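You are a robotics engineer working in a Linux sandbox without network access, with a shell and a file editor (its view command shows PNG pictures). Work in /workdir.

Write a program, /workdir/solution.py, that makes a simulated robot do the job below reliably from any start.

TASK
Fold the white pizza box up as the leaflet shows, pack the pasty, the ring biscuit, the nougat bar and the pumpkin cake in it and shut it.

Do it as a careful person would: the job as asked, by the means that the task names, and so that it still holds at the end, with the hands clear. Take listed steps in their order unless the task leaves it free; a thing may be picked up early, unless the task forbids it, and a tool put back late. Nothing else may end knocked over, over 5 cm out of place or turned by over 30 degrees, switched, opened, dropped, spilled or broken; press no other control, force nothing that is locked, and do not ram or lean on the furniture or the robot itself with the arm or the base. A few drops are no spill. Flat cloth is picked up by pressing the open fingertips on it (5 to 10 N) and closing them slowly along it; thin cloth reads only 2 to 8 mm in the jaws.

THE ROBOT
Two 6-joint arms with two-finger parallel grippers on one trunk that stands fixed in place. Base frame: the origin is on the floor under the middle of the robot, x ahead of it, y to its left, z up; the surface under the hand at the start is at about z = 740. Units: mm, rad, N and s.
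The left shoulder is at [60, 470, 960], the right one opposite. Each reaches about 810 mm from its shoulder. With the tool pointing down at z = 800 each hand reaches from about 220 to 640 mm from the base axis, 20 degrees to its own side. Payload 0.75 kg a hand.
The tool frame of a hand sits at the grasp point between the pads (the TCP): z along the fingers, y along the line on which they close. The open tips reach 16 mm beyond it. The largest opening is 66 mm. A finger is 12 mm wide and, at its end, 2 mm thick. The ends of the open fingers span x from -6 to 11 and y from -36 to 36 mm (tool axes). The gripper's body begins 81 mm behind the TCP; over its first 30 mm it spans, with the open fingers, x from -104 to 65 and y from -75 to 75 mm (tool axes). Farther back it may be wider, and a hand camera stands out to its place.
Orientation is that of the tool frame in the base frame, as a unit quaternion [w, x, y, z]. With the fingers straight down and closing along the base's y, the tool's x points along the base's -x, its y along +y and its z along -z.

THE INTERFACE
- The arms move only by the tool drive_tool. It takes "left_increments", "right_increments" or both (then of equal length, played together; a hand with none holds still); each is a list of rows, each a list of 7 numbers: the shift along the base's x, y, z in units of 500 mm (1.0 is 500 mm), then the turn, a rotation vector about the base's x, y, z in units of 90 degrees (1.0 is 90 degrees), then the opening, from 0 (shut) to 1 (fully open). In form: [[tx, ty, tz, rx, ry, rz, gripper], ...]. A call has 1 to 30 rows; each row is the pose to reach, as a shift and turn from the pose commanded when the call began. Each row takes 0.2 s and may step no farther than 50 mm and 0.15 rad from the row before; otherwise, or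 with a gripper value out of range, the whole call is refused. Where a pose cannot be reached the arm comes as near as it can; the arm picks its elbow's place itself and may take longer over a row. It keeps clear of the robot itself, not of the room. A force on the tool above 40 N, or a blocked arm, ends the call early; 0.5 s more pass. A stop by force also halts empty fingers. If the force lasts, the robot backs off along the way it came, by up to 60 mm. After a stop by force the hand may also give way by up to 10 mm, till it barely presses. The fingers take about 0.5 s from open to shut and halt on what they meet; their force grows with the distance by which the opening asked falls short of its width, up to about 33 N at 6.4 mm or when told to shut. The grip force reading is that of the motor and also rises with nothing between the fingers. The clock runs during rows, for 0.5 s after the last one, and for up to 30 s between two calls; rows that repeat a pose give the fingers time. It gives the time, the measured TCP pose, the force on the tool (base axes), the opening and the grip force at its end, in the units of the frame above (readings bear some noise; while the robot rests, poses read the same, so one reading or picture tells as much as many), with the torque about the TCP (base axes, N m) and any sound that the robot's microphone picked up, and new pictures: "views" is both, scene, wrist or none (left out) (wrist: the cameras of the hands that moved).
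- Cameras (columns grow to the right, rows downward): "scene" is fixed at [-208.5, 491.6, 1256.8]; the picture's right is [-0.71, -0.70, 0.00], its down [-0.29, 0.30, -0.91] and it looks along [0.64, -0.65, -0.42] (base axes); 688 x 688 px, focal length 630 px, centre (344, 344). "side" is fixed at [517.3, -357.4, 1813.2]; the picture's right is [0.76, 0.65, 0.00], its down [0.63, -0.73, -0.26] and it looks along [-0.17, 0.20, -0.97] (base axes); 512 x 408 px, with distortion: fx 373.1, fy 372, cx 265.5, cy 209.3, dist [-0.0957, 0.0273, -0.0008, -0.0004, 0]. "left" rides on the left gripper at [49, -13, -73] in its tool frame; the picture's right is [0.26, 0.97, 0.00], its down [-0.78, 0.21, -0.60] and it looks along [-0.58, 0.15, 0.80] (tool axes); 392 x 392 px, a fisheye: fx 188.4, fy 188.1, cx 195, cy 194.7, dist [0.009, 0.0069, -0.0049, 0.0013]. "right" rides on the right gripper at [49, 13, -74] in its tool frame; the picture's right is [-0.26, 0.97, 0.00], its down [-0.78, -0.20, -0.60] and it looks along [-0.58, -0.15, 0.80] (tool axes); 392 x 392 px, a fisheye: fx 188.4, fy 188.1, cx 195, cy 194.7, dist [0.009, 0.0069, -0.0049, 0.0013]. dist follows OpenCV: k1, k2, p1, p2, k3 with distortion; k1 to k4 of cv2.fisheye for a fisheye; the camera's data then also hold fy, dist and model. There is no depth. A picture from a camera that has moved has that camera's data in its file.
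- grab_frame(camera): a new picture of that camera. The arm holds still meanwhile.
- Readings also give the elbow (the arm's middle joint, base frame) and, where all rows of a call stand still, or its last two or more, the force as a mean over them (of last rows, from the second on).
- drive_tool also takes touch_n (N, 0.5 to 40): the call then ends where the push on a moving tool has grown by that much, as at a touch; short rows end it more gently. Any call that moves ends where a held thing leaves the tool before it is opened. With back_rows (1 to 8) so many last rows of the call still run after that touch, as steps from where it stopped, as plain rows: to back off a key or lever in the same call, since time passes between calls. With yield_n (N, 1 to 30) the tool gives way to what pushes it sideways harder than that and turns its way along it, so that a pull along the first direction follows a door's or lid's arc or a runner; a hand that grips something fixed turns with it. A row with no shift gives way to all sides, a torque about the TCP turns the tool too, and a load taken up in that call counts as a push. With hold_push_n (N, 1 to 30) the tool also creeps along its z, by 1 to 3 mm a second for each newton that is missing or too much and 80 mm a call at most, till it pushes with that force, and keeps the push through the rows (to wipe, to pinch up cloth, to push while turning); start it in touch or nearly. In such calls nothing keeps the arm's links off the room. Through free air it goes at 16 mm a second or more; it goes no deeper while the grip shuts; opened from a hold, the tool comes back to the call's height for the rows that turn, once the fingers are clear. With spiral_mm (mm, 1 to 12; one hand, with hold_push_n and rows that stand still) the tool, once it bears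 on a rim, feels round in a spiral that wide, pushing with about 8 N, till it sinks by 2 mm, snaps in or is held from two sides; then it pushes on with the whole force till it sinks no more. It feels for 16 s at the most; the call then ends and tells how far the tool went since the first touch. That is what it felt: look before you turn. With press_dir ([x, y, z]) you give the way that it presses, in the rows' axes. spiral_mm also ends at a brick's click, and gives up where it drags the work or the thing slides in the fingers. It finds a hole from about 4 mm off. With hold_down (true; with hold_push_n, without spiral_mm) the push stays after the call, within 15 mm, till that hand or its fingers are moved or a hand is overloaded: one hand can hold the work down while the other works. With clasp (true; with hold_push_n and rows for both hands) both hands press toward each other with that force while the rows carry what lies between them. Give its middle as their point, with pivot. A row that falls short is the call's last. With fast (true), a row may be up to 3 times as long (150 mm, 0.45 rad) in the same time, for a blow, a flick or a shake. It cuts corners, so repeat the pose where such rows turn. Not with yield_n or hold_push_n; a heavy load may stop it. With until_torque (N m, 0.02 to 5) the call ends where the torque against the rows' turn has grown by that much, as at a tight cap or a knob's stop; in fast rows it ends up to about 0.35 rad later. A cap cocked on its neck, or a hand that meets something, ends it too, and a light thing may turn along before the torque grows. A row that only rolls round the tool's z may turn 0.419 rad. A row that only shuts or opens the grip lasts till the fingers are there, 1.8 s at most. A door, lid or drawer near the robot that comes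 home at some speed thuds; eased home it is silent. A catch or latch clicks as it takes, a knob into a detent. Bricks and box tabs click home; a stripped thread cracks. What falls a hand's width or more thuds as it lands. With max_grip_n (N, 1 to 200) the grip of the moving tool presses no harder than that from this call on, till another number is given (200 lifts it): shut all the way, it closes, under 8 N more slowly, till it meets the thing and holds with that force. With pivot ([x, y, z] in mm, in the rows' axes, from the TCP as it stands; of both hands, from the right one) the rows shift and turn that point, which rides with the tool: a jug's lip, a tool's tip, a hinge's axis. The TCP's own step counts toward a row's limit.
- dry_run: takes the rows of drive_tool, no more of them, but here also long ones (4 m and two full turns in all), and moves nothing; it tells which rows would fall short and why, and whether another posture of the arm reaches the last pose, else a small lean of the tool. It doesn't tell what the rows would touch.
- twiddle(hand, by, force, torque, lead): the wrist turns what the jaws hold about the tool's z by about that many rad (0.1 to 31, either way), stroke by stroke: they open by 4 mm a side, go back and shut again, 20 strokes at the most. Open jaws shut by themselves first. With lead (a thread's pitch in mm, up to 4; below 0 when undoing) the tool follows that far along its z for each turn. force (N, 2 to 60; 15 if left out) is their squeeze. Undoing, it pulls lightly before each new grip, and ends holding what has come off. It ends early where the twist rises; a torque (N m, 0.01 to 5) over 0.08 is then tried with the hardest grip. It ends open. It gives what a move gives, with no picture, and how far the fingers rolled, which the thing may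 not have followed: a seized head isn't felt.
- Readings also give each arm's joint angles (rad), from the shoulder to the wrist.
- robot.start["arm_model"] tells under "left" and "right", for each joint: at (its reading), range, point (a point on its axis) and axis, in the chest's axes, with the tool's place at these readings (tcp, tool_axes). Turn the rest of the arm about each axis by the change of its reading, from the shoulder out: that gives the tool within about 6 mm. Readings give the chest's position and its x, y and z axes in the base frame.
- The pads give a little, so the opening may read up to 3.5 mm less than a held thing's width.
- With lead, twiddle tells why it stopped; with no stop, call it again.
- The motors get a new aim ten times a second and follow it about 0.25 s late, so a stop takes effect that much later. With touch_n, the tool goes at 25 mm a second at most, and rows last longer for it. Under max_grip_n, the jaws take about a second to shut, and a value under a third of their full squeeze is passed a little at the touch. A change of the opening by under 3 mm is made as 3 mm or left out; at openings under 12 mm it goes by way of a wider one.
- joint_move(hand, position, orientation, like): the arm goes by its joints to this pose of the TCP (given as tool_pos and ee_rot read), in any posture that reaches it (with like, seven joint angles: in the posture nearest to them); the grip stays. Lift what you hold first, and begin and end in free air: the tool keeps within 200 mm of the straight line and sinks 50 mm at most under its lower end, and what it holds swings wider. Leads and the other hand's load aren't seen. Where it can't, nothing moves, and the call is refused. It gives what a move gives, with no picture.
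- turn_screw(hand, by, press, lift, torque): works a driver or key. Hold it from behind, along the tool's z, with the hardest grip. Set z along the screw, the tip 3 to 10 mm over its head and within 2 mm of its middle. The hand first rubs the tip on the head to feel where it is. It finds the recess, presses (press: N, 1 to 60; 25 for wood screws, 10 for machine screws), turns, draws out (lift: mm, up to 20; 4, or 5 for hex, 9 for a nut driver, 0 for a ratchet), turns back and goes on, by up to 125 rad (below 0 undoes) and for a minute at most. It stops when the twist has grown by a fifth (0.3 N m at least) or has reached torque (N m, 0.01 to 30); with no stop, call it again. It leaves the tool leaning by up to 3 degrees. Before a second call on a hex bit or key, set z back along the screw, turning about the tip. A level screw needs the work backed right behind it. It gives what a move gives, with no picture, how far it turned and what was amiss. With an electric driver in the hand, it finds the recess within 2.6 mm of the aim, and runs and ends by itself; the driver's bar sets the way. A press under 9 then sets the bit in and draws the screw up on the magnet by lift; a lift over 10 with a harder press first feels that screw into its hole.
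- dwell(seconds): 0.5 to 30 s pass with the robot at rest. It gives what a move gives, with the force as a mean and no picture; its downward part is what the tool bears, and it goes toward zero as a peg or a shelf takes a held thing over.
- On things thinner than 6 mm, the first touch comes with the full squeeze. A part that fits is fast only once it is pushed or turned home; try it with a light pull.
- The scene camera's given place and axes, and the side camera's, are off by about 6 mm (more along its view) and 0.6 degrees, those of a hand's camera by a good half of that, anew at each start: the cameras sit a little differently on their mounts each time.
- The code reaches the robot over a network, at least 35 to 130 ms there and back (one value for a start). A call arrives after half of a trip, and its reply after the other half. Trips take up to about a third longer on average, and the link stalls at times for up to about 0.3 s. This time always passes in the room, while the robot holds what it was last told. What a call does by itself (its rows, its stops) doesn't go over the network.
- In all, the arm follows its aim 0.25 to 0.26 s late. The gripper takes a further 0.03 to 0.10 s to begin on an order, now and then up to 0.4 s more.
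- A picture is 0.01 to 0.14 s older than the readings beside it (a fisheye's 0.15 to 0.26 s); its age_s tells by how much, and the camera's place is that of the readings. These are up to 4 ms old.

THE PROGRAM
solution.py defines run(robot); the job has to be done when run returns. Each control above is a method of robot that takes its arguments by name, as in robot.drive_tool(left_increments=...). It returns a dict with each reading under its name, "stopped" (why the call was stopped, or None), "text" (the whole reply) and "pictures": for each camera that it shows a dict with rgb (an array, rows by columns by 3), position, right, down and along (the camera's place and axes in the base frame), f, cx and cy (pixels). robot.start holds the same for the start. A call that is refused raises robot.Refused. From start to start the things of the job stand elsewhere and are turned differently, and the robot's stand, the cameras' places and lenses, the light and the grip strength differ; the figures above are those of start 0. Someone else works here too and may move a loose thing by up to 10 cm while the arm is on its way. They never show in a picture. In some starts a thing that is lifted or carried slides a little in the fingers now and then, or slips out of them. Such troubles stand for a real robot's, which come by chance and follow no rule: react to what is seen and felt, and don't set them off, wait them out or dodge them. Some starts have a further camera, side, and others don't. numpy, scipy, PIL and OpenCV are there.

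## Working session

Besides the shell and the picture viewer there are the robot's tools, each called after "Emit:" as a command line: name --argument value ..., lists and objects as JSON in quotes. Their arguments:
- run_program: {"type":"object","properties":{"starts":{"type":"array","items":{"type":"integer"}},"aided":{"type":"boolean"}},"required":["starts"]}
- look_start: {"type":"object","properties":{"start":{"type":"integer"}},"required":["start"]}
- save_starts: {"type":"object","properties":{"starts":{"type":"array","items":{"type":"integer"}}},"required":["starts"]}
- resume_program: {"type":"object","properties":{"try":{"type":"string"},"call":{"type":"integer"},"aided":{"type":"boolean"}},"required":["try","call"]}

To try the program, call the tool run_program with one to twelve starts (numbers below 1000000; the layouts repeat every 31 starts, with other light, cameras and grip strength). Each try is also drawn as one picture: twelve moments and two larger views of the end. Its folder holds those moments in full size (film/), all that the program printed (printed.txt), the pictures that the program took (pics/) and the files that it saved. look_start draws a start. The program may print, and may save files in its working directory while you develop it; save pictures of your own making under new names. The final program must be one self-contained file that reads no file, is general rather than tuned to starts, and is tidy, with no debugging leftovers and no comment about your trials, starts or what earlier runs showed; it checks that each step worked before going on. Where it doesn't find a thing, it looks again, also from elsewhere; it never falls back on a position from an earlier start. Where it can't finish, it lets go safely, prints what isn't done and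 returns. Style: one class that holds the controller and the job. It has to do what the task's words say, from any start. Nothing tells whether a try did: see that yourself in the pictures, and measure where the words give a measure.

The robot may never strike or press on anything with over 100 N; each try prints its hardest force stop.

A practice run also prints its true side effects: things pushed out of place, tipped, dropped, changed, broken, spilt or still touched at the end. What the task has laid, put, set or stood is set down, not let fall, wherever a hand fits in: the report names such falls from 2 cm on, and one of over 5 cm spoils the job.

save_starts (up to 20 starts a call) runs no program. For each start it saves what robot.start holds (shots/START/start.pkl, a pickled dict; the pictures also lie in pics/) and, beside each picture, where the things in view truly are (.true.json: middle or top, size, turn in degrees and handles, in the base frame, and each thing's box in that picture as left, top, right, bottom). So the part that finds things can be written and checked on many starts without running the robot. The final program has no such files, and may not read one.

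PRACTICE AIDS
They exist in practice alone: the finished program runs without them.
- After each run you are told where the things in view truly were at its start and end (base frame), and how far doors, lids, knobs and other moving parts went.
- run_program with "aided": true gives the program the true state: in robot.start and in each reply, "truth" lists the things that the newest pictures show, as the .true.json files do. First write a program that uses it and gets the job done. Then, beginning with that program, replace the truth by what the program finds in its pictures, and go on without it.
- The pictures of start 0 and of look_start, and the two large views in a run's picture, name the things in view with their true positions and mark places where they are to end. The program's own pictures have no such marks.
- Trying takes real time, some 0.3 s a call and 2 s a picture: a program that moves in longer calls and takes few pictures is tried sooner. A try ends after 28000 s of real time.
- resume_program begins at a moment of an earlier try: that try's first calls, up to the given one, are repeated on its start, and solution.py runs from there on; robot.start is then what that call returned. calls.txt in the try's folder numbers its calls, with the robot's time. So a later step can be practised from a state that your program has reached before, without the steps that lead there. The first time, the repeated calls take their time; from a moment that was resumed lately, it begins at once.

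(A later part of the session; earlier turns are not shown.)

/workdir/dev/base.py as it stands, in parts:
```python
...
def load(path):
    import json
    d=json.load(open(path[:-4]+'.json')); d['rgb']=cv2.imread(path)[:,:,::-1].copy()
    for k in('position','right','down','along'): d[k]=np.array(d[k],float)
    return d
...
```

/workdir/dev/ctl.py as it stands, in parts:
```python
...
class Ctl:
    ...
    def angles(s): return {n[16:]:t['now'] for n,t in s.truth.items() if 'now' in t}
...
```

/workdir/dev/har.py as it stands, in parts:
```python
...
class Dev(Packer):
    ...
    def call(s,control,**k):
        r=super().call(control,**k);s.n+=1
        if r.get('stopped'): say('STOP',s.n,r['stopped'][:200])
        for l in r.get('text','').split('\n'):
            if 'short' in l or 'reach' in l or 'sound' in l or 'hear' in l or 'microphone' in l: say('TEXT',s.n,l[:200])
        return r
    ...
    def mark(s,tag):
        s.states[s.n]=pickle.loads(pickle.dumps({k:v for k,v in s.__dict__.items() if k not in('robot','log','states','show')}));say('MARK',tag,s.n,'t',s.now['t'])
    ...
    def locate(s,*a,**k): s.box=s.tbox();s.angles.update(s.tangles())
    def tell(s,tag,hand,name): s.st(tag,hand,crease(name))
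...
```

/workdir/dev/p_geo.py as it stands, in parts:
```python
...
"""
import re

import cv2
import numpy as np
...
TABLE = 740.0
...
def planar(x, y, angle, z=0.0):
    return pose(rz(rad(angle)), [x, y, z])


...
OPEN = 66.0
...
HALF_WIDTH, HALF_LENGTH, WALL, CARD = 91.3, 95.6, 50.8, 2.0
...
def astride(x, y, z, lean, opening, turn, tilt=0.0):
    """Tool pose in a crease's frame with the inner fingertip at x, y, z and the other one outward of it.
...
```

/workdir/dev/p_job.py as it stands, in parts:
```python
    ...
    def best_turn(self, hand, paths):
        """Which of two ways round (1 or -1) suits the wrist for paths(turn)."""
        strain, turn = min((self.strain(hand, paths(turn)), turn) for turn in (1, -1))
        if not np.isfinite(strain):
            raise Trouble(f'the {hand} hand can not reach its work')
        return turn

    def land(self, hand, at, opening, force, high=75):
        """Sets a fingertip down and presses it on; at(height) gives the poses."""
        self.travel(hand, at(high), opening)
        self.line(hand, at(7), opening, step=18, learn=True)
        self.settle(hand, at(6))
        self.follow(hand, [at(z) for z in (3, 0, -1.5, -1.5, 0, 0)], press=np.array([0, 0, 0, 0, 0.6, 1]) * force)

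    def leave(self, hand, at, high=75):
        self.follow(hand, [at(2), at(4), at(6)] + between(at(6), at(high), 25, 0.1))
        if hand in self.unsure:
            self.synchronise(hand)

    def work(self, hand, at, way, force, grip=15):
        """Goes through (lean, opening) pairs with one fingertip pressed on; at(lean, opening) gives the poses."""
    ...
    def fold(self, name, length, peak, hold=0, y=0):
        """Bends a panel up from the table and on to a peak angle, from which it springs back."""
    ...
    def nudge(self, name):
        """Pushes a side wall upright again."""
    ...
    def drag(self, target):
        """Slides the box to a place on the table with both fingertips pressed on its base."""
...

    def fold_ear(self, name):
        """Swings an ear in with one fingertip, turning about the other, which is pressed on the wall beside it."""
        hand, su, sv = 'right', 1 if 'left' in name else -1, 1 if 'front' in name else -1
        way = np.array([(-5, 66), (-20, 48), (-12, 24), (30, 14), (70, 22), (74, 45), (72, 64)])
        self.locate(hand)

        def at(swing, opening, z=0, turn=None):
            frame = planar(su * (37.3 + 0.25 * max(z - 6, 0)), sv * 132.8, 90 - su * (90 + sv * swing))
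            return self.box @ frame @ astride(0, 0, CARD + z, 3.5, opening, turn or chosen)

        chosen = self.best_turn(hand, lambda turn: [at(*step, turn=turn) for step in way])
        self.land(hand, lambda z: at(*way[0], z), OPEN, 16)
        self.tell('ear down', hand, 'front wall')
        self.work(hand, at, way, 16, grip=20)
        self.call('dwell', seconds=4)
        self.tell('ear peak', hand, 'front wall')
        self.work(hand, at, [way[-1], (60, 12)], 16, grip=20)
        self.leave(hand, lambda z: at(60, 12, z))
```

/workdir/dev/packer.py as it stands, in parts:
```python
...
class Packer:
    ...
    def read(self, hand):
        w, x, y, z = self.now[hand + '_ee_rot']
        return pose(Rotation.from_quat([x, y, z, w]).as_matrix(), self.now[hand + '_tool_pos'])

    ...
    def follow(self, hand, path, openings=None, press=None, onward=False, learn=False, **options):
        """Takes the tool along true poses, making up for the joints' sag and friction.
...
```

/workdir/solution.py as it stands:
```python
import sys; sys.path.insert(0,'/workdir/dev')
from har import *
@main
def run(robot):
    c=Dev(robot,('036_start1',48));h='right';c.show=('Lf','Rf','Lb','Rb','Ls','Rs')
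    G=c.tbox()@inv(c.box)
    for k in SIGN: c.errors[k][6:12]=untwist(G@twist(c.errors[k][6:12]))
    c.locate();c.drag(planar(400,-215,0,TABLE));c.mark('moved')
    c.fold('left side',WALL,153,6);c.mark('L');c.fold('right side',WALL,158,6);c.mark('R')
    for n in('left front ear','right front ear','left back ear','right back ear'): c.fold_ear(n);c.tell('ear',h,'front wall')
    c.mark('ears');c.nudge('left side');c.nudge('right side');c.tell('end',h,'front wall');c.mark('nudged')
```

```bash
cd /workdir; ls runs | tail -20; ls runs/063_start1; cat runs/063_start1/out.txt | cut -c1-200 | tail -80
```

```text
044_start1
045_start1
046_start1
047_start1
048_start1
049_start1
050_start1
051_start1
052_start1
053_start1
054_start1
055_start1
056_start1
057_start1
058_start1
059_start1
060_start1
061_start1
062_start1
063_start1
calls.txt
film
film.png
log.pkl
out.txt
printed.txt
solution.py
states.pkl
MARK moved 55 t 128.5
down 11.2 rest 0 [-10.2   6.4   2.9] [55.2 11.1  1. ] g 65.6 0.0 F [ 8.  4. 17.] Ls0 Rs0 Lf0 Rf0 Lb0 Rb0 box [ 394. -208.] -5
close 62.0 [-10.4   6.3   2.8] [50.5 10.7  1.3] g 61.1 8.1 F [10.  5. 18.] Ls1 Rs0 Lf0 Rf0 Lb0 Rb0 box [ 394. -208.] -5
roll 12 60.8 [-10.6   6.1   3.2] [44.  10.  14.9] g 56.0 0.2 F [ 7.  4. 18.] Ls0 Rs0 Lf0 Rf0 Lb0 Rb0 box [ 394. -208.] -5
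down 11.2 rest 0 [-10.2   0.9   2.8] [53.8  0.9  0.8] g 64.0 0.1 F [ 6.  3. 15.] Ls0 Rs0 Lf0 Rf0 Lb0 Rb0 box [ 393. -208.] -6
close 62.0 [-9.2  0.6  2.7] [51.   0.4  0.8] g 60.2 8.1 F [ 9.  3. 19.] Ls0 Rs0 Lf0 Rf0 Lb0 Rb0 box [ 392. -208.] -6
roll 12 59.9 [-10.    0.5   3. ] [47.8  0.5 15.7] g 59.2 7.6 F [ 8.  6. 15.] Ls17 Rs0 Lf0 Rf0 Lb0 Rb0 box [ 392. -208.] -6
roll 48 56.3 [-10.3  -0.    3.3] [21.6  0.6 38.3] g 47.4 0.0 F [ 2.  3. 21.] Ls17 Rs0 Lf0 Rf0 Lb0 Rb0 box [ 391. -208.] -6
down 13.5 rest 17 [-12.1   0.9   2.9] [53.2  0.5  0.9] g 65.3 0.1 F [ 9.  4. 14.] Ls17 Rs0 Lf0 Rf0 Lb0 Rb0 box [ 391. -209.] -6
close 59.9 [-11.6   0.2   2.8] [47.  -0.2  1.1] g 58.6 0.1 F [11.  4. 15.] Ls18 Rs0 Lf0 Rf0 Lb0 Rb0 box [ 389. -209.] -6
roll 48 50.9 [-12.9   0.5   3.8] [19.1  0.8 39.2] g 47.7 3.9 F [ 2.  2. 22.] Ls81 Rs0 Lf0 Rf0 Lb0 Rb0 box [ 389. -210.] -6
down 22.1 rest 38 [-21.1   0.6   2.6] [43.9 -0.1  0.7] g 65.0 0.0 F [10.  5. 16.] Ls38 Rs0 Lf0 Rf0 Lb0 Rb0 box [ 380. -212.] -5
swept 16.1 [-22.2   0.6   3.5] [-12.6   0.7  15. ] g 15.0 0.0 F [-0.  0. 25.] Ls137 Rs0 Lf-3 Rf0 Lb-3 Rb0 box [ 381. -213.] -5
down 45.0 rest 74 [-45.9  -0.7   2.6] [18.7 -0.9  0.4] g 64.6 0.1 F [ 9.  5. 14.] Ls74 Rs0 Lf-1 Rf0 Lb-1 Rb0 box [ 379. -214.] -5
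swept 22.0 [-47.4  -1.1   3. ] [-33.9  -1.   19.3] g 21.1 0.1 F [ 0.  4. 24.] Ls153 Rs0 Lf-48 Rf0 Lb-48 Rb0 box [ 379. -215.] -5
STOP 95 stopped in row 1 (right hand): the held thing left the tool; the commanded pose is now the measured one
MARK L 98 t 225.4
down 11.2 rest 0 [-10.9   0.1   2.3] [55.   0.3  0.2] g 65.9 0.3 F [ 1.  2. 13.] Ls90 Rs0 Lf-24 Rf0 Lb-24 Rb0 box [ 379. -215.] -5
close 62.0 [-10.2  -0.5   2.4] [49.9 -0.2  0.3] g 60.2 8.7 F [-1.  2. 21.] Ls90 Rs0 Lf-24 Rf0 Lb-24 Rb0 box [ 378. -216.] -5
roll 12 59.9 [-10.4  -0.6   2.7] [47.8 -0.2 15.1] g 59.5 7.5 F [-4. -2. 23.] Ls90 Rs17 Lf-24 Rf0 Lb-24 Rb0 box [ 378. -216.] -5
roll 48 56.3 [-11.2  -0.4   3.5] [21.9 -0.8 40.1] g 49.3 0.1 F [ 1.  0. 18.] Ls90 Rs3 Lf-24 Rf0 Lb-24 Rb0 box [ 377. -216.] -5
down 11.3 rest 3 [-10.5   1.7   2.4] [55.3  1.9  0.1] g 65.9 1.8 F [ 5.  6. 13.] Ls90 Rs3 Lf-24 Rf0 Lb-24 Rb0 box [ 377. -216.] -5
close 61.6 [-10.    1.    2.4] [49.8  1.4  0.4] g 59.8 8.5 F [-1.  0. 22.] Ls90 Rs3 Lf-24 Rf0 Lb-24 Rb0 box [ 376. -217.] -5
roll 12 59.5 [-10.3   0.7   2.9] [47.3  1.1 15.4] g 58.9 8.2 F [-2. -1. 25.] Ls90 Rs20 Lf-24 Rf0 Lb-24 Rb0 box [ 376. -217.] -5
roll 48 55.9 [-9.6  0.5  3.9] [25.6  0.3 43.3] g 52.8 3.6 F [-4. -3. 23.] Ls90 Rs62 Lf-24 Rf0 Lb-24 Rb0 box [ 376. -217.] -5
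down 16.9 rest 28 [-15.8   2.1   2.5] [49.2  2.5  0.1] g 65.0 1.2 F [ 2.  4. 14.] Ls90 Rs28 Lf-24 Rf0 Lb-24 Rb0 box [ 376. -217.] -5
close 58.7 [-16.    2.    2.5] [41.5  2.4  0.4] g 57.6 3.1 F [-4. -4. 23.] Ls90 Rs28 Lf-24 Rf0 Lb-24 Rb0 box [ 375. -217.] -5
roll 48 46.5 [-10.7   1.9   3.6] [15.5  1.4 33.3] g 39.7 0.0 F [-5. -3. 22.] Ls90 Rs93 Lf-24 Rf0 Lb-24 Rb0 box [ 376. -217.] -5
down 28.4 rest 49 [-28.1  -0.1   2.6] [37.8  0.1  0.2] g 65.9 0.1 F [ 5.  5. 11.] Ls90 Rs49 Lf-24 Rf0 Lb-24 Rb0 box [ 377. -217.] -5
swept 18.0 [-28.8  -0.4   3.4] [-17.6  -0.5  17. ] g 17.6 0.0 F [-3. -2. 24.] Ls90 Rs139 Lf-24 Rf-6 Lb-24 Rb-6 box [ 375. -218.] -5
down 45.0 rest 72 [-44.8  -1.8   2.5] [21.  -1.9  0. ] g 65.9 0.8 F [ 4.  6. 11.] Ls90 Rs72 Lf-24 Rf-0 Lb-24 Rb-0 box [ 376. -218.] -5
swept 18.8 [-46.4  -2.6   3.6] [-35.4  -2.8  17. ] g 17.3 0.2 F [-1. -1. 22.] Ls90 Rs157 Lf-24 Rf-63 Lb-24 Rb-63 box [ 371. -220.] -5
STOP 141 stopped in row 1 (right hand): the held thing left the tool; the commanded pose is now the measured one
MARK R 144 t 329.3
ear down [ 37.1 -48.    2.6] [  40.3 -113.4    6.3] g 65.6 0.0 F [ 3.  3. 11.] Ls81 Rs92 Lf-12 Rf-33 Lb-24 Rb-33 box [ 365. -221.] -2
ear peak [  7.6 -88.2   6.1] [ 63.9 -58.    2.6] g 64.0 1.0 F [ 2.  4. 10.] Ls80 Rs92 Lf137 Rf-33 Lb-24 Rb-33 box [ 322. -228.] -15
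ear [ 61.3 -82.3  78.5] [ 70.2 -74.6  77.8] g 11.8 0.1 F [ 1.  2. -1.] Ls79 Rs92 Lf79 Rf-33 Lb-23 Rb-33 box [ 323. -231.] -15
ear down [39.  38.7  2.5] [ 46.1 103.7   6.6] g 65.6 0.4 F [ 5.  8. 12.] Ls79 Rs83 Lf79 Rf-34 Lb-23 Rb-26 box [ 326. -234.] -14
ear peak [-24.1  60.4   6.5] [36.3 39.3  2.6] g 64.0 0.2 F [ 2.  3. 14.] Ls79 Rs83 Lf79 Rf-33 Lb-23 Rb-26 box [ 327. -231.] -14
ear [29.3 62.  77.2] [39.3 55.8 76.4] g 11.8 0.0 F [ 1.  1. -0.] Ls79 Rs83 Lf79 Rf-33 Lb-23 Rb-25 box [ 326. -233.] -14
ear down [-238.6  -92.     6.3] [-230.8  -27.6    2.4] g 65.0 0.1 F [ 7. -0. 14.] Ls78 Rs83 Lf79 Rf-33 Lb-19 Rb-26 box [ 331. -233.] -12
ear peak [-229.9  -26.9    2.6] [-169.7  -48.2    6.4] g 64.0 0.6 F [-3. -2. 24.] Ls78 Rs83 Lf79 Rf-33 Lb-19 Rb-26 box [ 330. -235.] -12
ear [-228.3  -47.    77.4] [-217.9  -53.3   78.2] g 12.2 0.1 F [-2. -1. -1.] Ls78 Rs83 Lf79 Rf-33 Lb-19 Rb-26 box [ 331. -235.] -13
STOP 171 stopped in row 15 (right hand): the arm was blocked (arm near the robot's body); the commanded pose is now the measured one
ar(n);c.tell('ear',h,'front wall')
                                                                                   ~~~~~~~~~~^^^
  File "/workdir/dev/packer.py", line 869, in fold_ear
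    self.land(hand, lambda z: at(*way[0], z), OPEN, 16)
    ~~~~~~~~~^^^^^^^^^^^^^^^^^^^^^^^^^^^^^^^^^^^^^^^^^^
  File "/workdir/dev/packer.py", line 737, in land
    self.travel(hand, at(high), opening)
    ~~~~~~~~~~~^^^^^^^^^^^^^^^^^^^^^^^^^
  File "/workdir/dev/packer.py", line 607, in travel
    raise Trouble(f'the {hand} hand was held up on its way')
packer.Trouble: the right hand was held up on its way
```

View /workdir/start0/pics/000_scene.png

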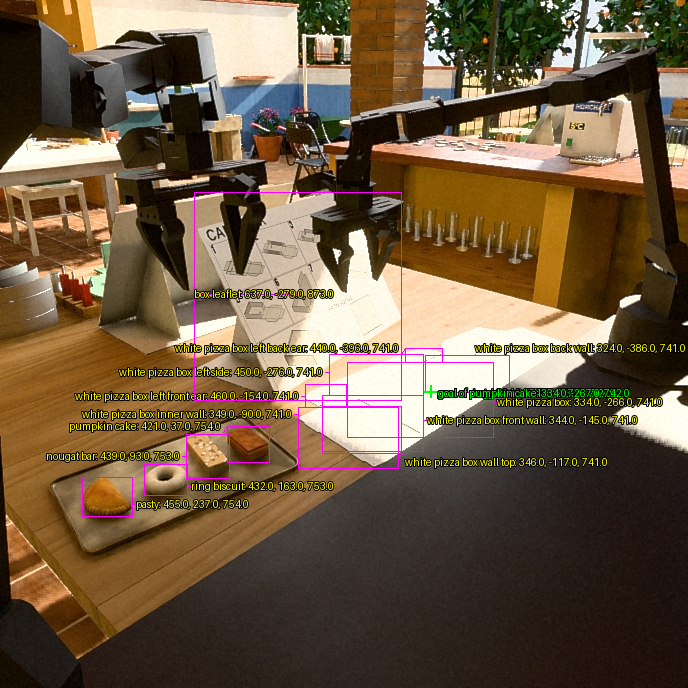

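```bash
cd /workdir; cat runs/061_start1/solution.py; cat runs/062_start1/solution.py; cut -c1-190 runs/062_start1/out.txt; cat dev/build.sh dev/o.sh
```

```text
import sys; sys.path.insert(0,'/workdir/dev')
from har import *
@main
def run(robot):
    c=Dev(robot,('060_start1',176));h='right';c.show=('F','A','B','Lf','Rf','Ls','Rs')
    c.nudge('left side');c.nudge('right side');c.mark('nudged')
    c.fold('front wall',51.7,86,3);c.mark('F2');c.tell('end',h,'front wall')
import sys; sys.path.insert(0,'/workdir/dev')
from har import *
@main
def run(robot):
    c=Dev(robot,('061_start1',221));h='right';l='left';c.show=('F','A','B','Lf','Rf','Ls','Rs');name='front wall';KF=crease(name)
    c.locate();K=c.box@KF;turn=1 if (K@astride(0,0,0,0,0,1))[0,0]<0 else -1
    R=lambda r,g,z=0,a=30:K@astride(-a,-45,2+z,r,g,turn)
    L=lambda x,z,g:K@astride(x,50,z,-30,g,-turn,15)
    c.land(h,lambda z:R(-1,66,z,np.interp(z,[8,45],[30,20])),66,PRESS,high=100);c.tell('down',h,name)
    way=[(-1,66)]+[(r,min(66,pushing_gap(51.7,30,a,r))) for a,r in((60,0),(70,8),(80,22),(88,35),(89,45))]
    c.work(h,R,way,PRESS,10);c.tell('held',h,name);c.mark('held')
    c.travel(l,L(-20,115,50),50,over=130);c.line(l,L(-34,78,50),learn=True);c.settle(l,L(-34,75,50));c.tell('over',l,name);c.mark('over')
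    beyond=np.zeros(3)
    for x,z,g in((-34,62,50),(-35,54,50),(-35,48,50),(-34,42,48),(-32,37,46),(-29,33,42),(-26,30,38),(-23,28,34),(-20,26,31)):
        T=L(x,z,g);c.line(l,pose(p=beyond)@T,g,step=5,hold=1,press=5,onward=True)
        beyond=np.clip(beyond+0.6*(T-c.tool(l))[:3,3],-22,22);c.tell(f'{x} {z}',l,name)
    c.tell('R',h,name);c.picture('right');c.picture('scene');c.mark('pushed')
down [-27.4 -45.2   3. ] [ 37.2 -44.8   2. ] g 64.6 0.1 F [ 9.  7. 14.] Ls83 Rs82 Lf87 Rf87 F48 A74 B0 box [ 377. -239.] -3
held [-28.9 -45.2   3.5] [ 10.1 -45.4  41.8] g 54.7 0.0 F [ 2.  0. 24.] Ls84 Rs83 Lf102 Rf104 F90 A70 B0 box [ 376. -240.] -3
MARK held 225 t 497.0
over [-31.9  49.3  74.5] [11.3 43.  50.4] g 49.9 0.0 F [-2.  5.  0.] Ls84 Rs83 Lf102 Rf105 F90 A70 B0 box [ 376. -240.] -3
MARK over 231 t 509.5
-34 62 [-31.   49.4  57.4] [13.  42.9 33.3] g 50.6 1.0 F [-0. -1.  5.] Ls86 Rs86 Lf104 Rf107 F90 A79 B2 box [ 376. -240.] -3
-35 54 [-32.6  48.8  52. ] [11.  42.4 28. ] g 50.2 0.0 F [-4. 10.  5.] Ls89 Rs90 Lf104 Rf107 F91 A88 B3 box [ 376. -240.] -3
-35 48 [-33.8  48.2  50.7] [ 9.8 41.8 26.6] g 50.2 0.8 F [-4. 10.  7.] Ls90 Rs90 Lf104 Rf107 F91 A88 B5 box [ 376. -240.] -3
-34 42 [-34.1  47.7  48.1] [ 7.  41.6 24.7] g 47.7 1.2 F [-2.  2.  8.] Ls91 Rs91 Lf104 Rf107 F91 A89 B9 box [ 376. -240.] -3
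-32 37 [-34.7  47.4  47.1] [ 4.6 41.5 23.8] g 46.1 3.4 F [-0. -4. 14.] Ls91 Rs92 Lf104 Rf106 F91 A89 B11 box [ 376. -240.] -3
-29 33 [-34.4  47.4  46.8] [ 2.9 41.7 23.8] g 44.2 5.4 F [  3. -11.  14.] Ls91 Rs92 Lf104 Rf106 F91 A89 B13 box [ 376. -240.] -3
-26 30 [-32.1  47.6  46.9] [ 0.8 42.1 26. ] g 39.4 6.5 F [  2. -12.  11.] Ls91 Rs92 Lf103 Rf104 F91 A89 B14 box [ 376. -240.] -3
-23 28 [-27.8  46.9  47.3] [ 1.3 42.  28.2] g 35.2 6.9 F [  2. -13.  14.] Ls92 Rs92 Lf103 Rf104 F91 A88 B16 box [ 376. -240.] -3
-20 26 [-23.6  47.8  48.4] [ 4.6 42.8 29.7] g 34.2 7.9 F [  4. -15.  13.] Ls92 Rs92 Lf102 Rf103 F90 A88 B16 box [ 376. -240.] -3
R [-28.8 -44.8   3.4] [  9.7 -45.8  41.9] g 54.4 0.2 F [ 1.  1. 26.] Ls92 Rs92 Lf102 Rf103 F90 A88 B16 box [ 376. -240.] -3
MARK pushed 242 t 522.0
#!/bin/bash
cd /workdir/dev; cat p_geo.py p_ctl.py p_see.py p_job.py > packer.py; python3 -c "import packer"
#!/bin/bash
# o.sh [n]: out.txt of the last n runs
for d in $(ls -d /workdir/runs/* | tail -${1:-1}); do basename $d; cat $d/out.txt | sed 's/  */ /g; s/\[ /[/g; s/\.0\b//g; s/\. / /g; s/\.\]/]/g; s/, / /g' | cut -c1-220; done
```

```bash
cd /workdir; python3 - <<'E'
import re
s=open('dev/p_job.py').read()
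i=s.index('    def fold_ear')
s=s[:i]+'''    def fold_ear(self, name):
        """Swings an ear in with one fingertip, turning about the other, which is pressed on the wall beside it."""
        hand, su, sv = 'right', 1 if 'left' in name else -1, 1 if 'front' in name else -1
        way = np.array([(-5, 66), (-20, 48), (-12, 24), (30, 14), (70, 22), (74, 45), (72, 64)])
        self.locate(hand)
        splay, high = max(-self.angles[name] - 4, 0), 75

        def at(swing, opening, z=0, turn=None, out=0):
            frame = planar(su * (37.3 + out + 0.25 * max(z - 6, 0)), sv * 132.8, 90 - su * (90 + sv * swing))
            return self.box @ frame @ astride(0, 0, CARD + z, 3.5, opening, turn or chosen)

        chosen = self.best_turn(hand, lambda turn: [at(*step, turn=turn) for step in way])
        if splay:
            wide = partial(at, out=min(8 + 0.6 * splay, 30))
            self.land(hand, partial(wide, *way[0]), OPEN, 16)
            self.tell('wide down', hand, 'front wall')
            self.work(hand, wide, [way[0], (-5, 8), way[0]], 16, grip=20)
            self.tell('wide done', hand, 'front wall')
            self.follow(hand, [wide(*way[0], z) for z in (2, 4, 7)])
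            high = 7
        self.land(hand, partial(at, *way[0]), OPEN, 16, high)
        self.tell('ear down', hand, 'front wall')
        self.work(hand, at, way, 16, grip=20)
        self.call('dwell', seconds=4)
        self.tell('ear peak', hand, 'front wall')
        self.work(hand, at, [way[-1], (60, 12)], 16, grip=20)
        self.leave(hand, partial(at, 60, 12))
'''
open('dev/p_job.py','w').write(s)
s=open('dev/p_geo.py').read()
s=s.replace('import re\n','import re\nfrom functools import partial\n')
open('dev/p_geo.py','w').write(s)
E
dev/build.sh; cat > solution.py <<'E'
import sys; sys.path.insert(0,'/workdir/dev')
from har import *
@main
def run(robot):
    c=Dev(robot,('063_start1',144));h='right';c.show=('Lf','Rf','Lb','Rb','Ls','Rs')
    c.locate();c.drag(planar(405,-215,0,TABLE));c.mark('moved')
    for n in('left front ear','right front ear','left back ear','right back ear'): c.fold_ear(n);c.tell('ear',h,'front wall')
    c.mark('ears');c.show=('Lf','Rf','Ls','Rs','F','A','B')
    c.fold('wall top',55.1,155,5);c.mark('F1')
    c.nudge('left side');c.nudge('right side');c.tell('end',h,'front wall');c.mark('nudged')
    c.fold('front wall',51.7,86,3);c.mark('F2');c.tell('end',h,'front wall')
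E
```

```text
(no output)
```

Emit:
resume_program --try "063_start1" --call 144 --aided true

```text
start 1: the program ran to its end; ended at 734 s after 166 calls; force stops 0; side effects: none; picture: runs/064_start1/film.png
truly, at the start (base frame, mm): white pizza box middle [369.0, -197.0, 741.0], turned 172.0 degrees; pasty middle [497.0, 80.0, 754.0], turned -160.0 degrees; white pizza box inside top [369.0, -199.0, 742.0], turned 172.0 degrees; ring biscuit middle [487.0, 157.0, 753.0], turned -164.0 degrees; nougat bar middle [452.0, 218.0, 753.0], turned -167.0 degrees; pumpkin cake middle [446.0, 276.0, 754.0], turned -162.0 degrees; white pizza box front wall middle [385.0, -77.0, 741.0], turned to -0.0 degrees (shut 90.0, open 0.0); white pizza box wall top middle [389.0, -49.0, 741.0], turned to -0.0 degrees (shut 90.0, open 0.0); white pizza box right front ear middle [270.0, -61.0, 741.0], turned to -0.0 degrees (shut 90.0, open 0.0); white pizza box inner wall middle [393.0, -22.0, 741.0], turned to 0.0 degrees (shut 90.0, open 0.0); baking sheet middle [470.0, 175.0, 744.0], turned -164.0 degrees; white pizza box right side middle [253.0, -181.0, 741.0], turned to 0.0 degrees (shut 90.0, open 0.0); white pizza box left front ear middle [501.0, -92.0, 741.0], turned to -0.0 degrees (shut 90.0, open 0.0); white pizza box left side middle [484.0, -213.0, 741.0], turned to 0.0 degrees (shut 90.0, open 0.0); white pizza box back wall middle [352.0, -317.0, 741.0], turned to -0.0 degrees (shut 90.0, open 0.0); white pizza box right back ear middle [237.0, -301.0, 741.0], turned to 0.0 degrees (shut 90.0, open 0.0)
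truly, at the end (base frame, mm): white pizza box middle [432.0, -265.0, 741.0], turned 165.0 degrees; pasty middle [497.0, 80.0, 754.0], turned -160.0 degrees; white pizza box inside top [432.0, -266.0, 743.0], turned 165.0 degrees; ring biscuit middle [487.0, 157.0, 753.0], turned -164.0 degrees; nougat bar middle [452.0, 218.0, 753.0], turned -167.0 degrees; pumpkin cake middle [446.0, 276.0, 754.0], turned -162.0 degrees; white pizza box inner wall middle [464.0, -150.0, 800.0], turned to 0.9 degrees (shut 90.0, open 0.0); white pizza box wall top middle [467.0, -136.0, 776.0], turned to 79.0 degrees (shut 90.0, open 0.0); white pizza box front wall middle [462.0, -154.0, 758.0], turned to 39.8 degrees (shut 90.0, open 0.0); white pizza box right front ear middle [394.0, -152.0, 770.0], turned to 78.1 degrees (shut 90.0, open 0.0); white pizza box left front ear middle [563.0, -175.0, 764.0], turned to -12.7 degrees (shut 90.0, open 0.0); white pizza box left side middle [526.0, -290.0, 766.0], turned to 77.7 degrees (shut 90.0, open 0.0); white pizza box right side middle [341.0, -240.0, 766.0], turned to 82.6 degrees (shut 90.0, open 0.0); white pizza box left back ear middle [475.0, -371.0, 772.0], turned to 92.2 degrees (shut 90.0, open 0.0); white pizza box right back ear middle [343.0, -338.0, 770.0], turned to 86.0 degrees (shut 90.0, open 0.0); box leaflet middle [668.0, -279.0, 873.0], turned -97.0 degrees
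truly, parts that move: white pizza box front wall turns from 90 (shut) to 0 (open) degrees: -0 at the start, -7.2 to 84 on the way, 39.8 at the end; white pizza box wall top turns from 90 (shut) to 0 (open) degrees: -0 at the start, -0.2 to 147.8 on the way, 79 at the end; white pizza box right front ear turns from 90 (shut) to 0 (open) degrees: -0 at the start, -62.8 to 132.6 on the way, 78.1 at the end; white pizza box inner wall turns from 90 (shut) to 0 (open) degrees: 0 at the start, -1.3 to 14.9 on the way, 0.9 at the end; white pizza box right side turns from 90 (shut) to 0 (open) degrees: 0 at the start, 0 to 157 on the way, 82.6 at the end; white pizza box left front ear turns from 90 (shut) to 0 (open) degrees: -0 at the start, -47.8 to 0.2 on the way, -12.7 at the end; white pizza box left side turns from 90 (shut) to 0 (open) degrees: 0 at the start, 0 to 152.8 on the way, 77.7 at the end; white pizza box back wall turns from 90 (shut) to 0 (open) degrees: -0 at the start, -2.1 to 1.5 on the way, 0 at the end
```

```bash
cd /workdir; dev/o.sh
```

```text
064_start1
MARK moved 152 t 346.1
wide down [52.3 -44.8 2.8] [64.6 -108.8 6.7] g 65.3 0.2 F [8 6 12] Ls78 Rs92 Lf-18 Rf-33 Lb-23 Rb-33 box [397 -223] -4
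wide done [52 -45.8 2.8] [63.7 -110.3 6 ] g 65.6 0.1 F [1 1 23] Ls79 Rs92 Lf-19 Rf-33 Lb-23 Rb-33 box [395 -224] -3
ear down [49.8 -25.9 2.6] [62.1 -89.2 6.3] g 64.6 0.1 F [8 8 12] Ls79 Rs92 Lf-19 Rf-33 Lb-22 Rb-33 box [396 -224] -4
ear peak [-9.3 -48.4 6.3] [49.1 -21 2.5] g 64.6 0.4 F [2 4 13] Ls79 Rs92 Lf-19 Rf-33 Lb-22 Rb-33 box [396 -222] -5
ear [43.9 -46.9 78.4] [53.6 -39.6 77.7] g 12.2 0.1 F [4 4 -0] Ls79 Rs92 Lf-19 Rf-33 Lb-22 Rb-33 box [398 -224] -5
wide down [37.6 63 2.6] [43.1 128.6 6.5] g 65.9 0 F [3 7 10] Ls79 Rs92 Lf-19 Rf-33 Lb-22 Rb-33 box [398 -224] -5
wide done [37.6 62.7 2.7] [43.2 128.2 6.6] g 65.9 0.2 F [2 3 13] Ls79 Rs92 Lf-19 Rf4 Lb-22 Rb-33 box [397 -224] -4
ear down [38 35.2 2.8] [43.7 100.8 6.3] g 65.9 0.1 F [6 9 11] Ls79 Rs92 Lf-19 Rf4 Lb-22 Rb-33 box [397 -225] -4
ear peak [7.6 83.4 5.9] [65.3 61.4 2.7] g 61.8 0 F [0 9 12] Ls83 Rs86 Lf-19 Rf133 Lb-20 Rb-33 box [423 -247] -1
ear [55 80.4 77.4] [65.3 73.9 76.6] g 12.2 0.3 F [3 4 -1] Ls83 Rs85 Lf-19 Rf76 Lb-20 Rb-33 box [423 -251] -2
wide down [-233.8 -121 7.2] [-228.2 -56.8 3 ] g 64.6 0.1 F [9 2 11] Ls83 Rs85 Lf-19 Rf76 Lb-20 Rb-33 box [423 -251] -2
wide done [-233.6 -123.8 6.5] [-228.6 -58.2 3.1] g 65.9 0 F [-4 0 21] Ls90 Rs85 Lf-19 Rf76 Lb9 Rb-33 box [419 -250] -3
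ear down [-232.3 -108.6 7.1] [-227.6 -43.3 2.9] g 65.6 0 F [4 1 9] Ls90 Rs85 Lf-19 Rf76 Lb9 Rb-33 box [420 -251] -3
ear peak [-230.7 -61.9 2.8] [-169.1 -77.6 6.1] g 63.7 0.2 F [-2 -2 20] Ls75 Rs85 Lf-19 Rf76 Lb160 Rb-33 box [406 -249] -5
ear [-230.1 -79.5 76.5] [-219 -85.2 77.2] g 12.5 0.1 F [2 -2 -1] Ls76 Rs85 Lf-19 Rf76 Lb93 Rb-33 box [407 -246] -5
wide down [-233.4 126.9 6.2] [-227.6 61.4 2.7] g 65.9 0.1 F [5 0 6] Ls76 Rs85 Lf-19 Rf76 Lb93 Rb-33 box [407 -246] -5
wide done [-235.3 125.6 6.3] [-228.7 60.2 2.4] g 65.9 0.1 F [4 0 11] Ls76 Rs92 Lf-19 Rf76 Lb93 Rb4 box [404 -246] -5
ear down [-234.1 97.4 6.6] [-227.4 32 2.8] g 65.9 0 F [6 3 6] Ls76 Rs92 Lf-19 Rf76 Lb93 Rb4 box [403 -246] -5
ear peak [-224.6 100.9 2.9] [-165 115 6.7] g 61.4 0 F [-2 -4 8] Ls78 Rs83 Lf-19 Rf76 Lb92 Rb148 box [458 -247] 0
ear [-224 115.5 75.4] [-213 120.7 76.1] g 12.2 0.1 F [1 1 -3] Ls78 Rs80 Lf-19 Rf76 Lb92 Rb86 box [457 -245] 0
MARK ears 226 t 540
down 6.9 rest -0 [-11.6 40.9 4.5] [51.5 60 2.8] g 65.9 0.7 F [7 8 15] Ls78 Rs80 Lf-0 Rf76 F0 A-0 B0 box [457 -245] -17
close 62 [-2.5 43.5 3.7] [50.8 59.7 2.8] g 55.7 2.7 F [-0 3 14] Ls78 Rs80 Lf-2 Rf76 F0 A-0 B0 box [455 -248] -17
roll 12 57.9 [-0.3 45.4 2.9] [46.3 59.9 13.4] g 49.9 0 F [7 9 14] Ls78 Rs80 Lf-3 Rf77 F-0 A0 B-0 box [455 -252] -16
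down 6.9 rest 0 [-6.7 -0.8 2.9] [59.2 -0.8 0.5] g 65.9 0.1 F [-2 -2 13] Ls78 Rs80 Lf-4 Rf76 F-0 A0 B-0 box [453 -256] -16
close 61.9 [-6.4 -1.3 2.9] [55.4 -1.8 0.9] g 61.8 8 F [8 8 18] Ls78 Rs80 Lf-4 Rf76 F-0 A1 B-0 box [453 -255] -16
roll 12 61.6 [-6.6 -0.6 3 ] [53.2 -0.9 15.8] g 61.1 8.5 F [9 7 17] Ls78 Rs80 Lf-4 Rf76 F-0 A9 B9 box [453 -256] -16
roll 48 59.1 [-7 -0.4 3.9] [30.9 -1.2 46 ] g 56.6 4.4 F [4 5 21] Ls78 Rs80 Lf-4 Rf76 F-0 A44 B15 box [453 -256] -16
down 9.4 rest 17 [-9.1 -0.5 3 ] [55.8 -0.5 0.6] g 65 0.1 F [-2 -2 12] Ls78 Rs80 Lf-6 Rf76 F-0 A17 B-1 box [451 -257] -16
close 59.7 [-8.9 0.7 2.7] [51.5 0.9 0.9] g 60.5 5.1 F [10 9 17] Ls78 Rs80 Lf-6 Rf76 F-0 A17 B-1 box [452 -257] -16
roll 48 54.1 [-10.4 -0.4 3.6] [24.4 -0.4 42 ] g 51.8 3 F [4 1 24] Ls78 Rs80 Lf-6 Rf76 F-0 A65 B13 box [451 -257] -16
down 14 rest 30 [-12.3 1.1 3 ] [52.2 1.3 0.9] g 64.6 0 F [11 9 15] Ls78 Rs80 Lf-6 Rf76 F-0 A30 B1 box [450 -260] -16
close 58.2 [-12.5 0.8 2.6] [43.2 1.1 0.6] g 55.7 0.9 F [9 8 17] Ls78 Rs80 Lf-6 Rf76 F-0 A33 B2 box [450 -260] -16
roll 48 48.2 [-14.6 -1.6 3.3] [13.9 -2.1 34.4] g 42.2 0.1 F [6 1 21] Ls78 Rs80 Lf-6 Rf76 F-0 A88 B10 box [449 -260] -15
down 24.5 rest 47 [-23.8 -0.8 2.8] [41.2 -0.6 0.7] g 65 0 F [10 9 14] Ls78 Rs80 Lf-6 Rf76 F-0 A47 B1 box [448 -260] -15
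swept 16.9 [-24.5 0.8 3.3] [-15.2 0.9 14.2] g 14.4 0.1 F [5 1 24] Ls78 Rs80 Lf-6 Rf85 F-0 A138 B7 box [445 -262] -16
down 45 rest 73 [-46.2 1.5 2.7] [19.7 1.9 0.3] g 65.9 0.1 F [5 5 13] Ls78 Rs80 Lf-6 Rf76 F0 A73 B2 box [444 -262] -16
swept 20.7 [-47.2 -0.4 3.5] [-34.4 -0.9 18.7] g 19.8 0 F [5 1 25] Ls78 Rs80 Lf-6 Rf90 F0 A148 B8 box [443 -262] -15
MARK F1 276 t 653.4
swept 45.5 [-28.5 0.7 3.9] [11.2 1.5 28.5] g 46.7 3.5 F [6 2 14] Ls92 Rs80 Lf-6 Rf76 F0 A87 B2 box [436 -263] -16
swept 45.5 [-31.1 -0.3 3.2] [10 -0.7 29.1] g 48.6 8.2 F [-8 -2 26] Ls90 Rs92 Lf-7 Rf76 F-0 A87 B1 box [435 -263] -15
end [-94.5 58.2 78.9] [-93.3 123.5 77.6] g 65.3 0.2 F [0 -0 -1] Ls90 Rs92 Lf-7 Rf76 F0 A87 B1 box [435 -263] -15
MARK nudged 293 t 694.7
down 10.3 rest 0 [-10 0.1 2.9] [54.5 0.3 0.7] g 64.6 0 F [5 4 12] Ls90 Rs92 Lf-7 Rf76 F0 A87 B1 box [435 -263] -15
close 62 [-9.8 0.8 2.9] [52.3 1.3 1 ] g 62.1 8.2 F [8 6 16] Ls90 Rs92 Lf-7 Rf76 F0 A93 B1 box [435 -264] -15
roll 12 61.8 [-9.7 -0.2 3.2] [50 0.3 16 ] g 61.1 7.4 F [7 5 16] Ls90 Rs88 Lf-9 Rf77 F17 A93 B1 box [434 -264] -15
roll 48 57.8 [-10.7 -0.2 3.9] [26.6 0.1 45.2] g 55.7 2.1 F [1 0 24] Ls84 Rs82 Lf-15 Rf86 F60 A94 B1 box [434 -264] -15
down 14.7 rest 24 [-12.8 -1 2.8] [51.2 -0.7 1.1] g 64 0.2 F [8 7 15] Ls84 Rs83 Lf-12 Rf76 F24 A87 B1 box [434 -263] -15
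close 59.1 [-12.6 -0.8 2.8] [45.3 -0.2 1.2] g 57.9 0.5 F [8 7 16] Ls84 Rs83 Lf-12 Rf76 F24 A87 B1 box [434 -263] -15
roll 44 49.7 [-13.4 -1.1 3.7] [19.5 -0.8 35.5] g 45.8 0.1 F [4 3 20] Ls78 Rs82 Lf-16 Rf103 F84 A79 B1 box [433 -264] -15
MARK F2 310 t 734.4
end [-10.7 -2.7 45.7] [55.2 -2.7 44.8] g 65.9 0.2 F [3 2 -1] Ls78 Rs83 Lf-13 Rf78 F40 A79 B1 box [432 -265] -15
```

```bash
cd /workdir; grep -n -A22 "def true_box" dev/base.py; cut -c1-190 runs/056_start1/out.txt | tail -22; python3 - <<'E'
import pickle
d=pickle.load(open('/workdir/runs/064_start1/states.pkl','rb'))
print(d.keys()); t=d[310]['truth']
for k,v in t.items(): print(k,{a:b for a,b in v.items() if a!='name'})
E
```

```text
154:def true_box(T):
155-    b=T['white pizza box'];a=rad(b['yaw']-180)
156-    if 'white pizza box inner wall' in T and abs(T['white pizza box inner wall']['centre'][2]-741)<1 and 'white pizza box back wall' in T:
157-        d=np.array(T['white pizza box inner wall']['pivot'][:2])-T['white pizza box back wall']['pivot'][:2];a=np.arctan2(d[1],d[0])-np.pi/2
158-    return pose(rz(a),[b['centre'][0],b['centre'][1],TABLE])
MARK adopted 135 t 289.9
down [-7.7 -2.6  2.7] [58.1 -4.3  0.3] g 65.9 0.1 F [2. 3. 7.] F-0 A0 B-0 box [ 393. -222.] -4
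MARK down 138 t 297.4
close [-7.  -2.8  2.7] [54.7 -4.6  0.8] g 61.8 8.0 F [ 6.  8. 12.] F-0 A0 B0 box [ 393. -222.] -4
roll8.5 [-6.3 -2.3  2.7] [53.9 -4.  11.3] g 60.8 8.2 F [ 3.  6. 13.] F-0 A6 B6 box [ 393. -223.] -4
roll16 [-3.2 -3.3  3. ] [51.9 -4.7 18.7] g 57.3 5.1 F [ 5.  6. 10.] F-0 A11 B10 box [ 392. -224.] -4
roll24 [-0.4 -2.9  3.2] [49.8 -4.1 25.5] g 55.0 0.0 F [4. 3. 8.] F-0 A0 B-0 box [ 392. -226.] -4
roll32 [-1.3 -2.8  3.4] [45.2 -4.2 32.2] g 54.7 0.0 F [4. 4. 6.] F-0 A0 B-0 box [ 392. -226.] -4
roll40 [-1.6 -2.7  4.1] [40.4 -3.6 39.1] g 54.7 0.0 F [4. 4. 4.] F-0 A0 B-0 box [ 392. -226.] -4
rel [-0.6 -3.8  2.5] [64.6 -5.9  1.3] g 65.3 0.1 F [-2. -1. 18.] F-0 A0 B-0 box [ 391. -227.] -4
dict_keys([152, 226, 276, 293, 310])
white pizza box {'centre': [432.0, -265.0, 741.0], 'size': [182.0, 191.0, 2.0], 'yaw': 165.0, 'tilt': 0, 'foot_top_z': [740.0, 743.0]}
pasty {'centre': [497.0, 80.0, 754.0], 'size': [76.0, 40.0, 20.0], 'yaw': -160.0, 'tilt': 0, 'foot_top_z': [744.0, 764.0]}
white pizza box inside {'top': [432.0, -266.0, 743.0], 'size': [156.0, 156.0], 'yaw': 165.0}
ring biscuit {'centre': [487.0, 157.0, 753.0], 'size': [55.0, 55.0, 18.0], 'yaw': -164.0, 'tilt': 0, 'foot_top_z': [744.0, 762.0]}
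nougat bar {'centre': [452.0, 218.0, 753.0], 'size': [80.0, 30.0, 18.0], 'yaw': -167.0, 'tilt': 0, 'foot_top_z': [744.0, 762.0]}
pumpkin cake {'centre': [446.0, 276.0, 754.0], 'size': [60.0, 34.0, 20.0], 'yaw': -162.0, 'tilt': 0, 'foot_top_z': [744.0, 764.0]}
white pizza box front wall {'centre': [462.0, -154.0, 758.0], 'moves': 'turns', 'axis': [0.97, -0.26, 0.0], 'pivot': [457.0, -172.0, 741.0], 'now': 39.8, 'shut_open': [90.0, 0.0]}
white pizza box wall top {'centre': [467.0, -136.0, 776.0], 'moves': 'turns', 'axis': [0.97, -0.26, 0.0], 'pivot': [468.0, -135.0, 774.0], 'now': 79.0, 'shut_open': [90.0, 0.0]}
white pizza box right front ear {'centre': [394.0, -152.0, 770.0], 'handles': [[417.0, -153.0, 769.0]], 'moves': 'turns', 'axis': [0.12, -0.03, -0.99], 'pivot': [365.0, -150.0, 767.0], 'now': 78.1, 'shut_open': [90.0, 0.0]}
white pizza box inner wall {'centre': [464.0, -150.0, 800.0], 'handles': [[461.0, -158.0, 815.0]], 'moves': 'turns', 'axis': [0.97, -0.26, 0.0], 'pivot': [467.0, -138.0, 779.0], 'now': 0.9, 'shut_open': [90.0, 0.0]}
baking sheet {'centre': [470.0, 175.0, 744.0], 'size': [170.0, 290.0, 8.0], 'yaw': -164.0, 'tilt': 0, 'foot_top_z': [740.0, 748.0]}
white pizza box right side {'centre': [341.0, -240.0, 766.0], 'moves': 'turns', 'axis': [0.26, 0.97, 0.0], 'pivot': [344.0, -241.0, 741.0], 'now': 82.6, 'shut_open': [90.0, 0.0]}
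white pizza box left front ear {'centre': [563.0, -175.0, 764.0], 'handles': [[572.0, -154.0, 753.0]], 'moves': 'turns', 'axis': [0.21, -0.06, 0.98], 'pivot': [550.0, -201.0, 767.0], 'now': -12.7, 'shut_open': [90.0, 0.0]}
white pizza box left side {'centre': [526.0, -290.0, 766.0], 'moves': 'turns', 'axis': [-0.26, -0.97, 0.0], 'pivot': [520.0, -289.0, 741.0], 'now': 77.7, 'shut_open': [90.0, 0.0]}
white pizza box back wall {'centre': [401.0, -382.0, 741.0], 'moves': 'turns', 'axis': [-0.97, 0.26, 0.0], 'pivot': [407.0, -357.0, 741.0], 'now': 0.0, 'shut_open': [90.0, 0.0]}
white pizza box right back ear {'centre': [343.0, -338.0, 770.0], 'handles': [[363.0, -346.0, 768.0]], 'moves': 'turns', 'axis': [-0.12, 0.03, 0.99], 'pivot': [317.0, -329.0, 767.0], 'now': 86.0, 'shut_open': [90.0, 0.0]}
white pizza box left back ear {'centre': [475.0, -371.0, 772.0], 'handles': [[454.0, -365.0, 766.0]], 'moves': 'turns', 'axis': [-0.21, 0.06, -0.98], 'pivot': [501.0, -380.0, 767.0], 'now': 92.2, 'shut_open': [90.0, 0.0]}
white pizza box lid {'centre': [388.0, -472.0, 741.0], 'moves': 'turns', 'axis': [-0.96, 0.29, 0.0], 'pivot': [415.0, -385.0, 741.0], 'now': 0.4, 'shut_open': [90.0, 0.0]}
white pizza box right lid wing {'centre': [284.0, -445.0, 741.0], 'handles': [[267.0, -452.0, 741.0]], 'moves': 'turns', 'axis': [0.29, 0.96, 0.0], 'pivot': [305.0, -447.0, 741.0], 'now': 0.3, 'shut_open': [90.0, 0.0]}
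white pizza box left lid wing {'centre': [490.0, -506.0, 741.0], 'handles': [[501.0, -522.0, 741.0]], 'moves': 'turns', 'axis': [-0.29, -0.96, 0.0], 'pivot': [472.0, -497.0, 741.0], 'now': 0.2, 'shut_open': [90.0, 0.0]}
white pizza box lid flap {'centre': [356.0, -580.0, 741.0], 'handles': [[352.0, -593.0, 741.0]], 'moves': 'turns', 'axis': [-0.96, 0.29, 0.0], 'pivot': [362.0, -559.0, 741.0], 'now': 0.0, 'shut_open': [90.0, 0.0]}
box leaflet {'centre': [668.0, -279.0, 873.0], 'size': [420.0, 193.0, 265.0], 'yaw': -97.0, 'tilt': 0, 'foot_top_z': [740.0, 1005.0]}
```

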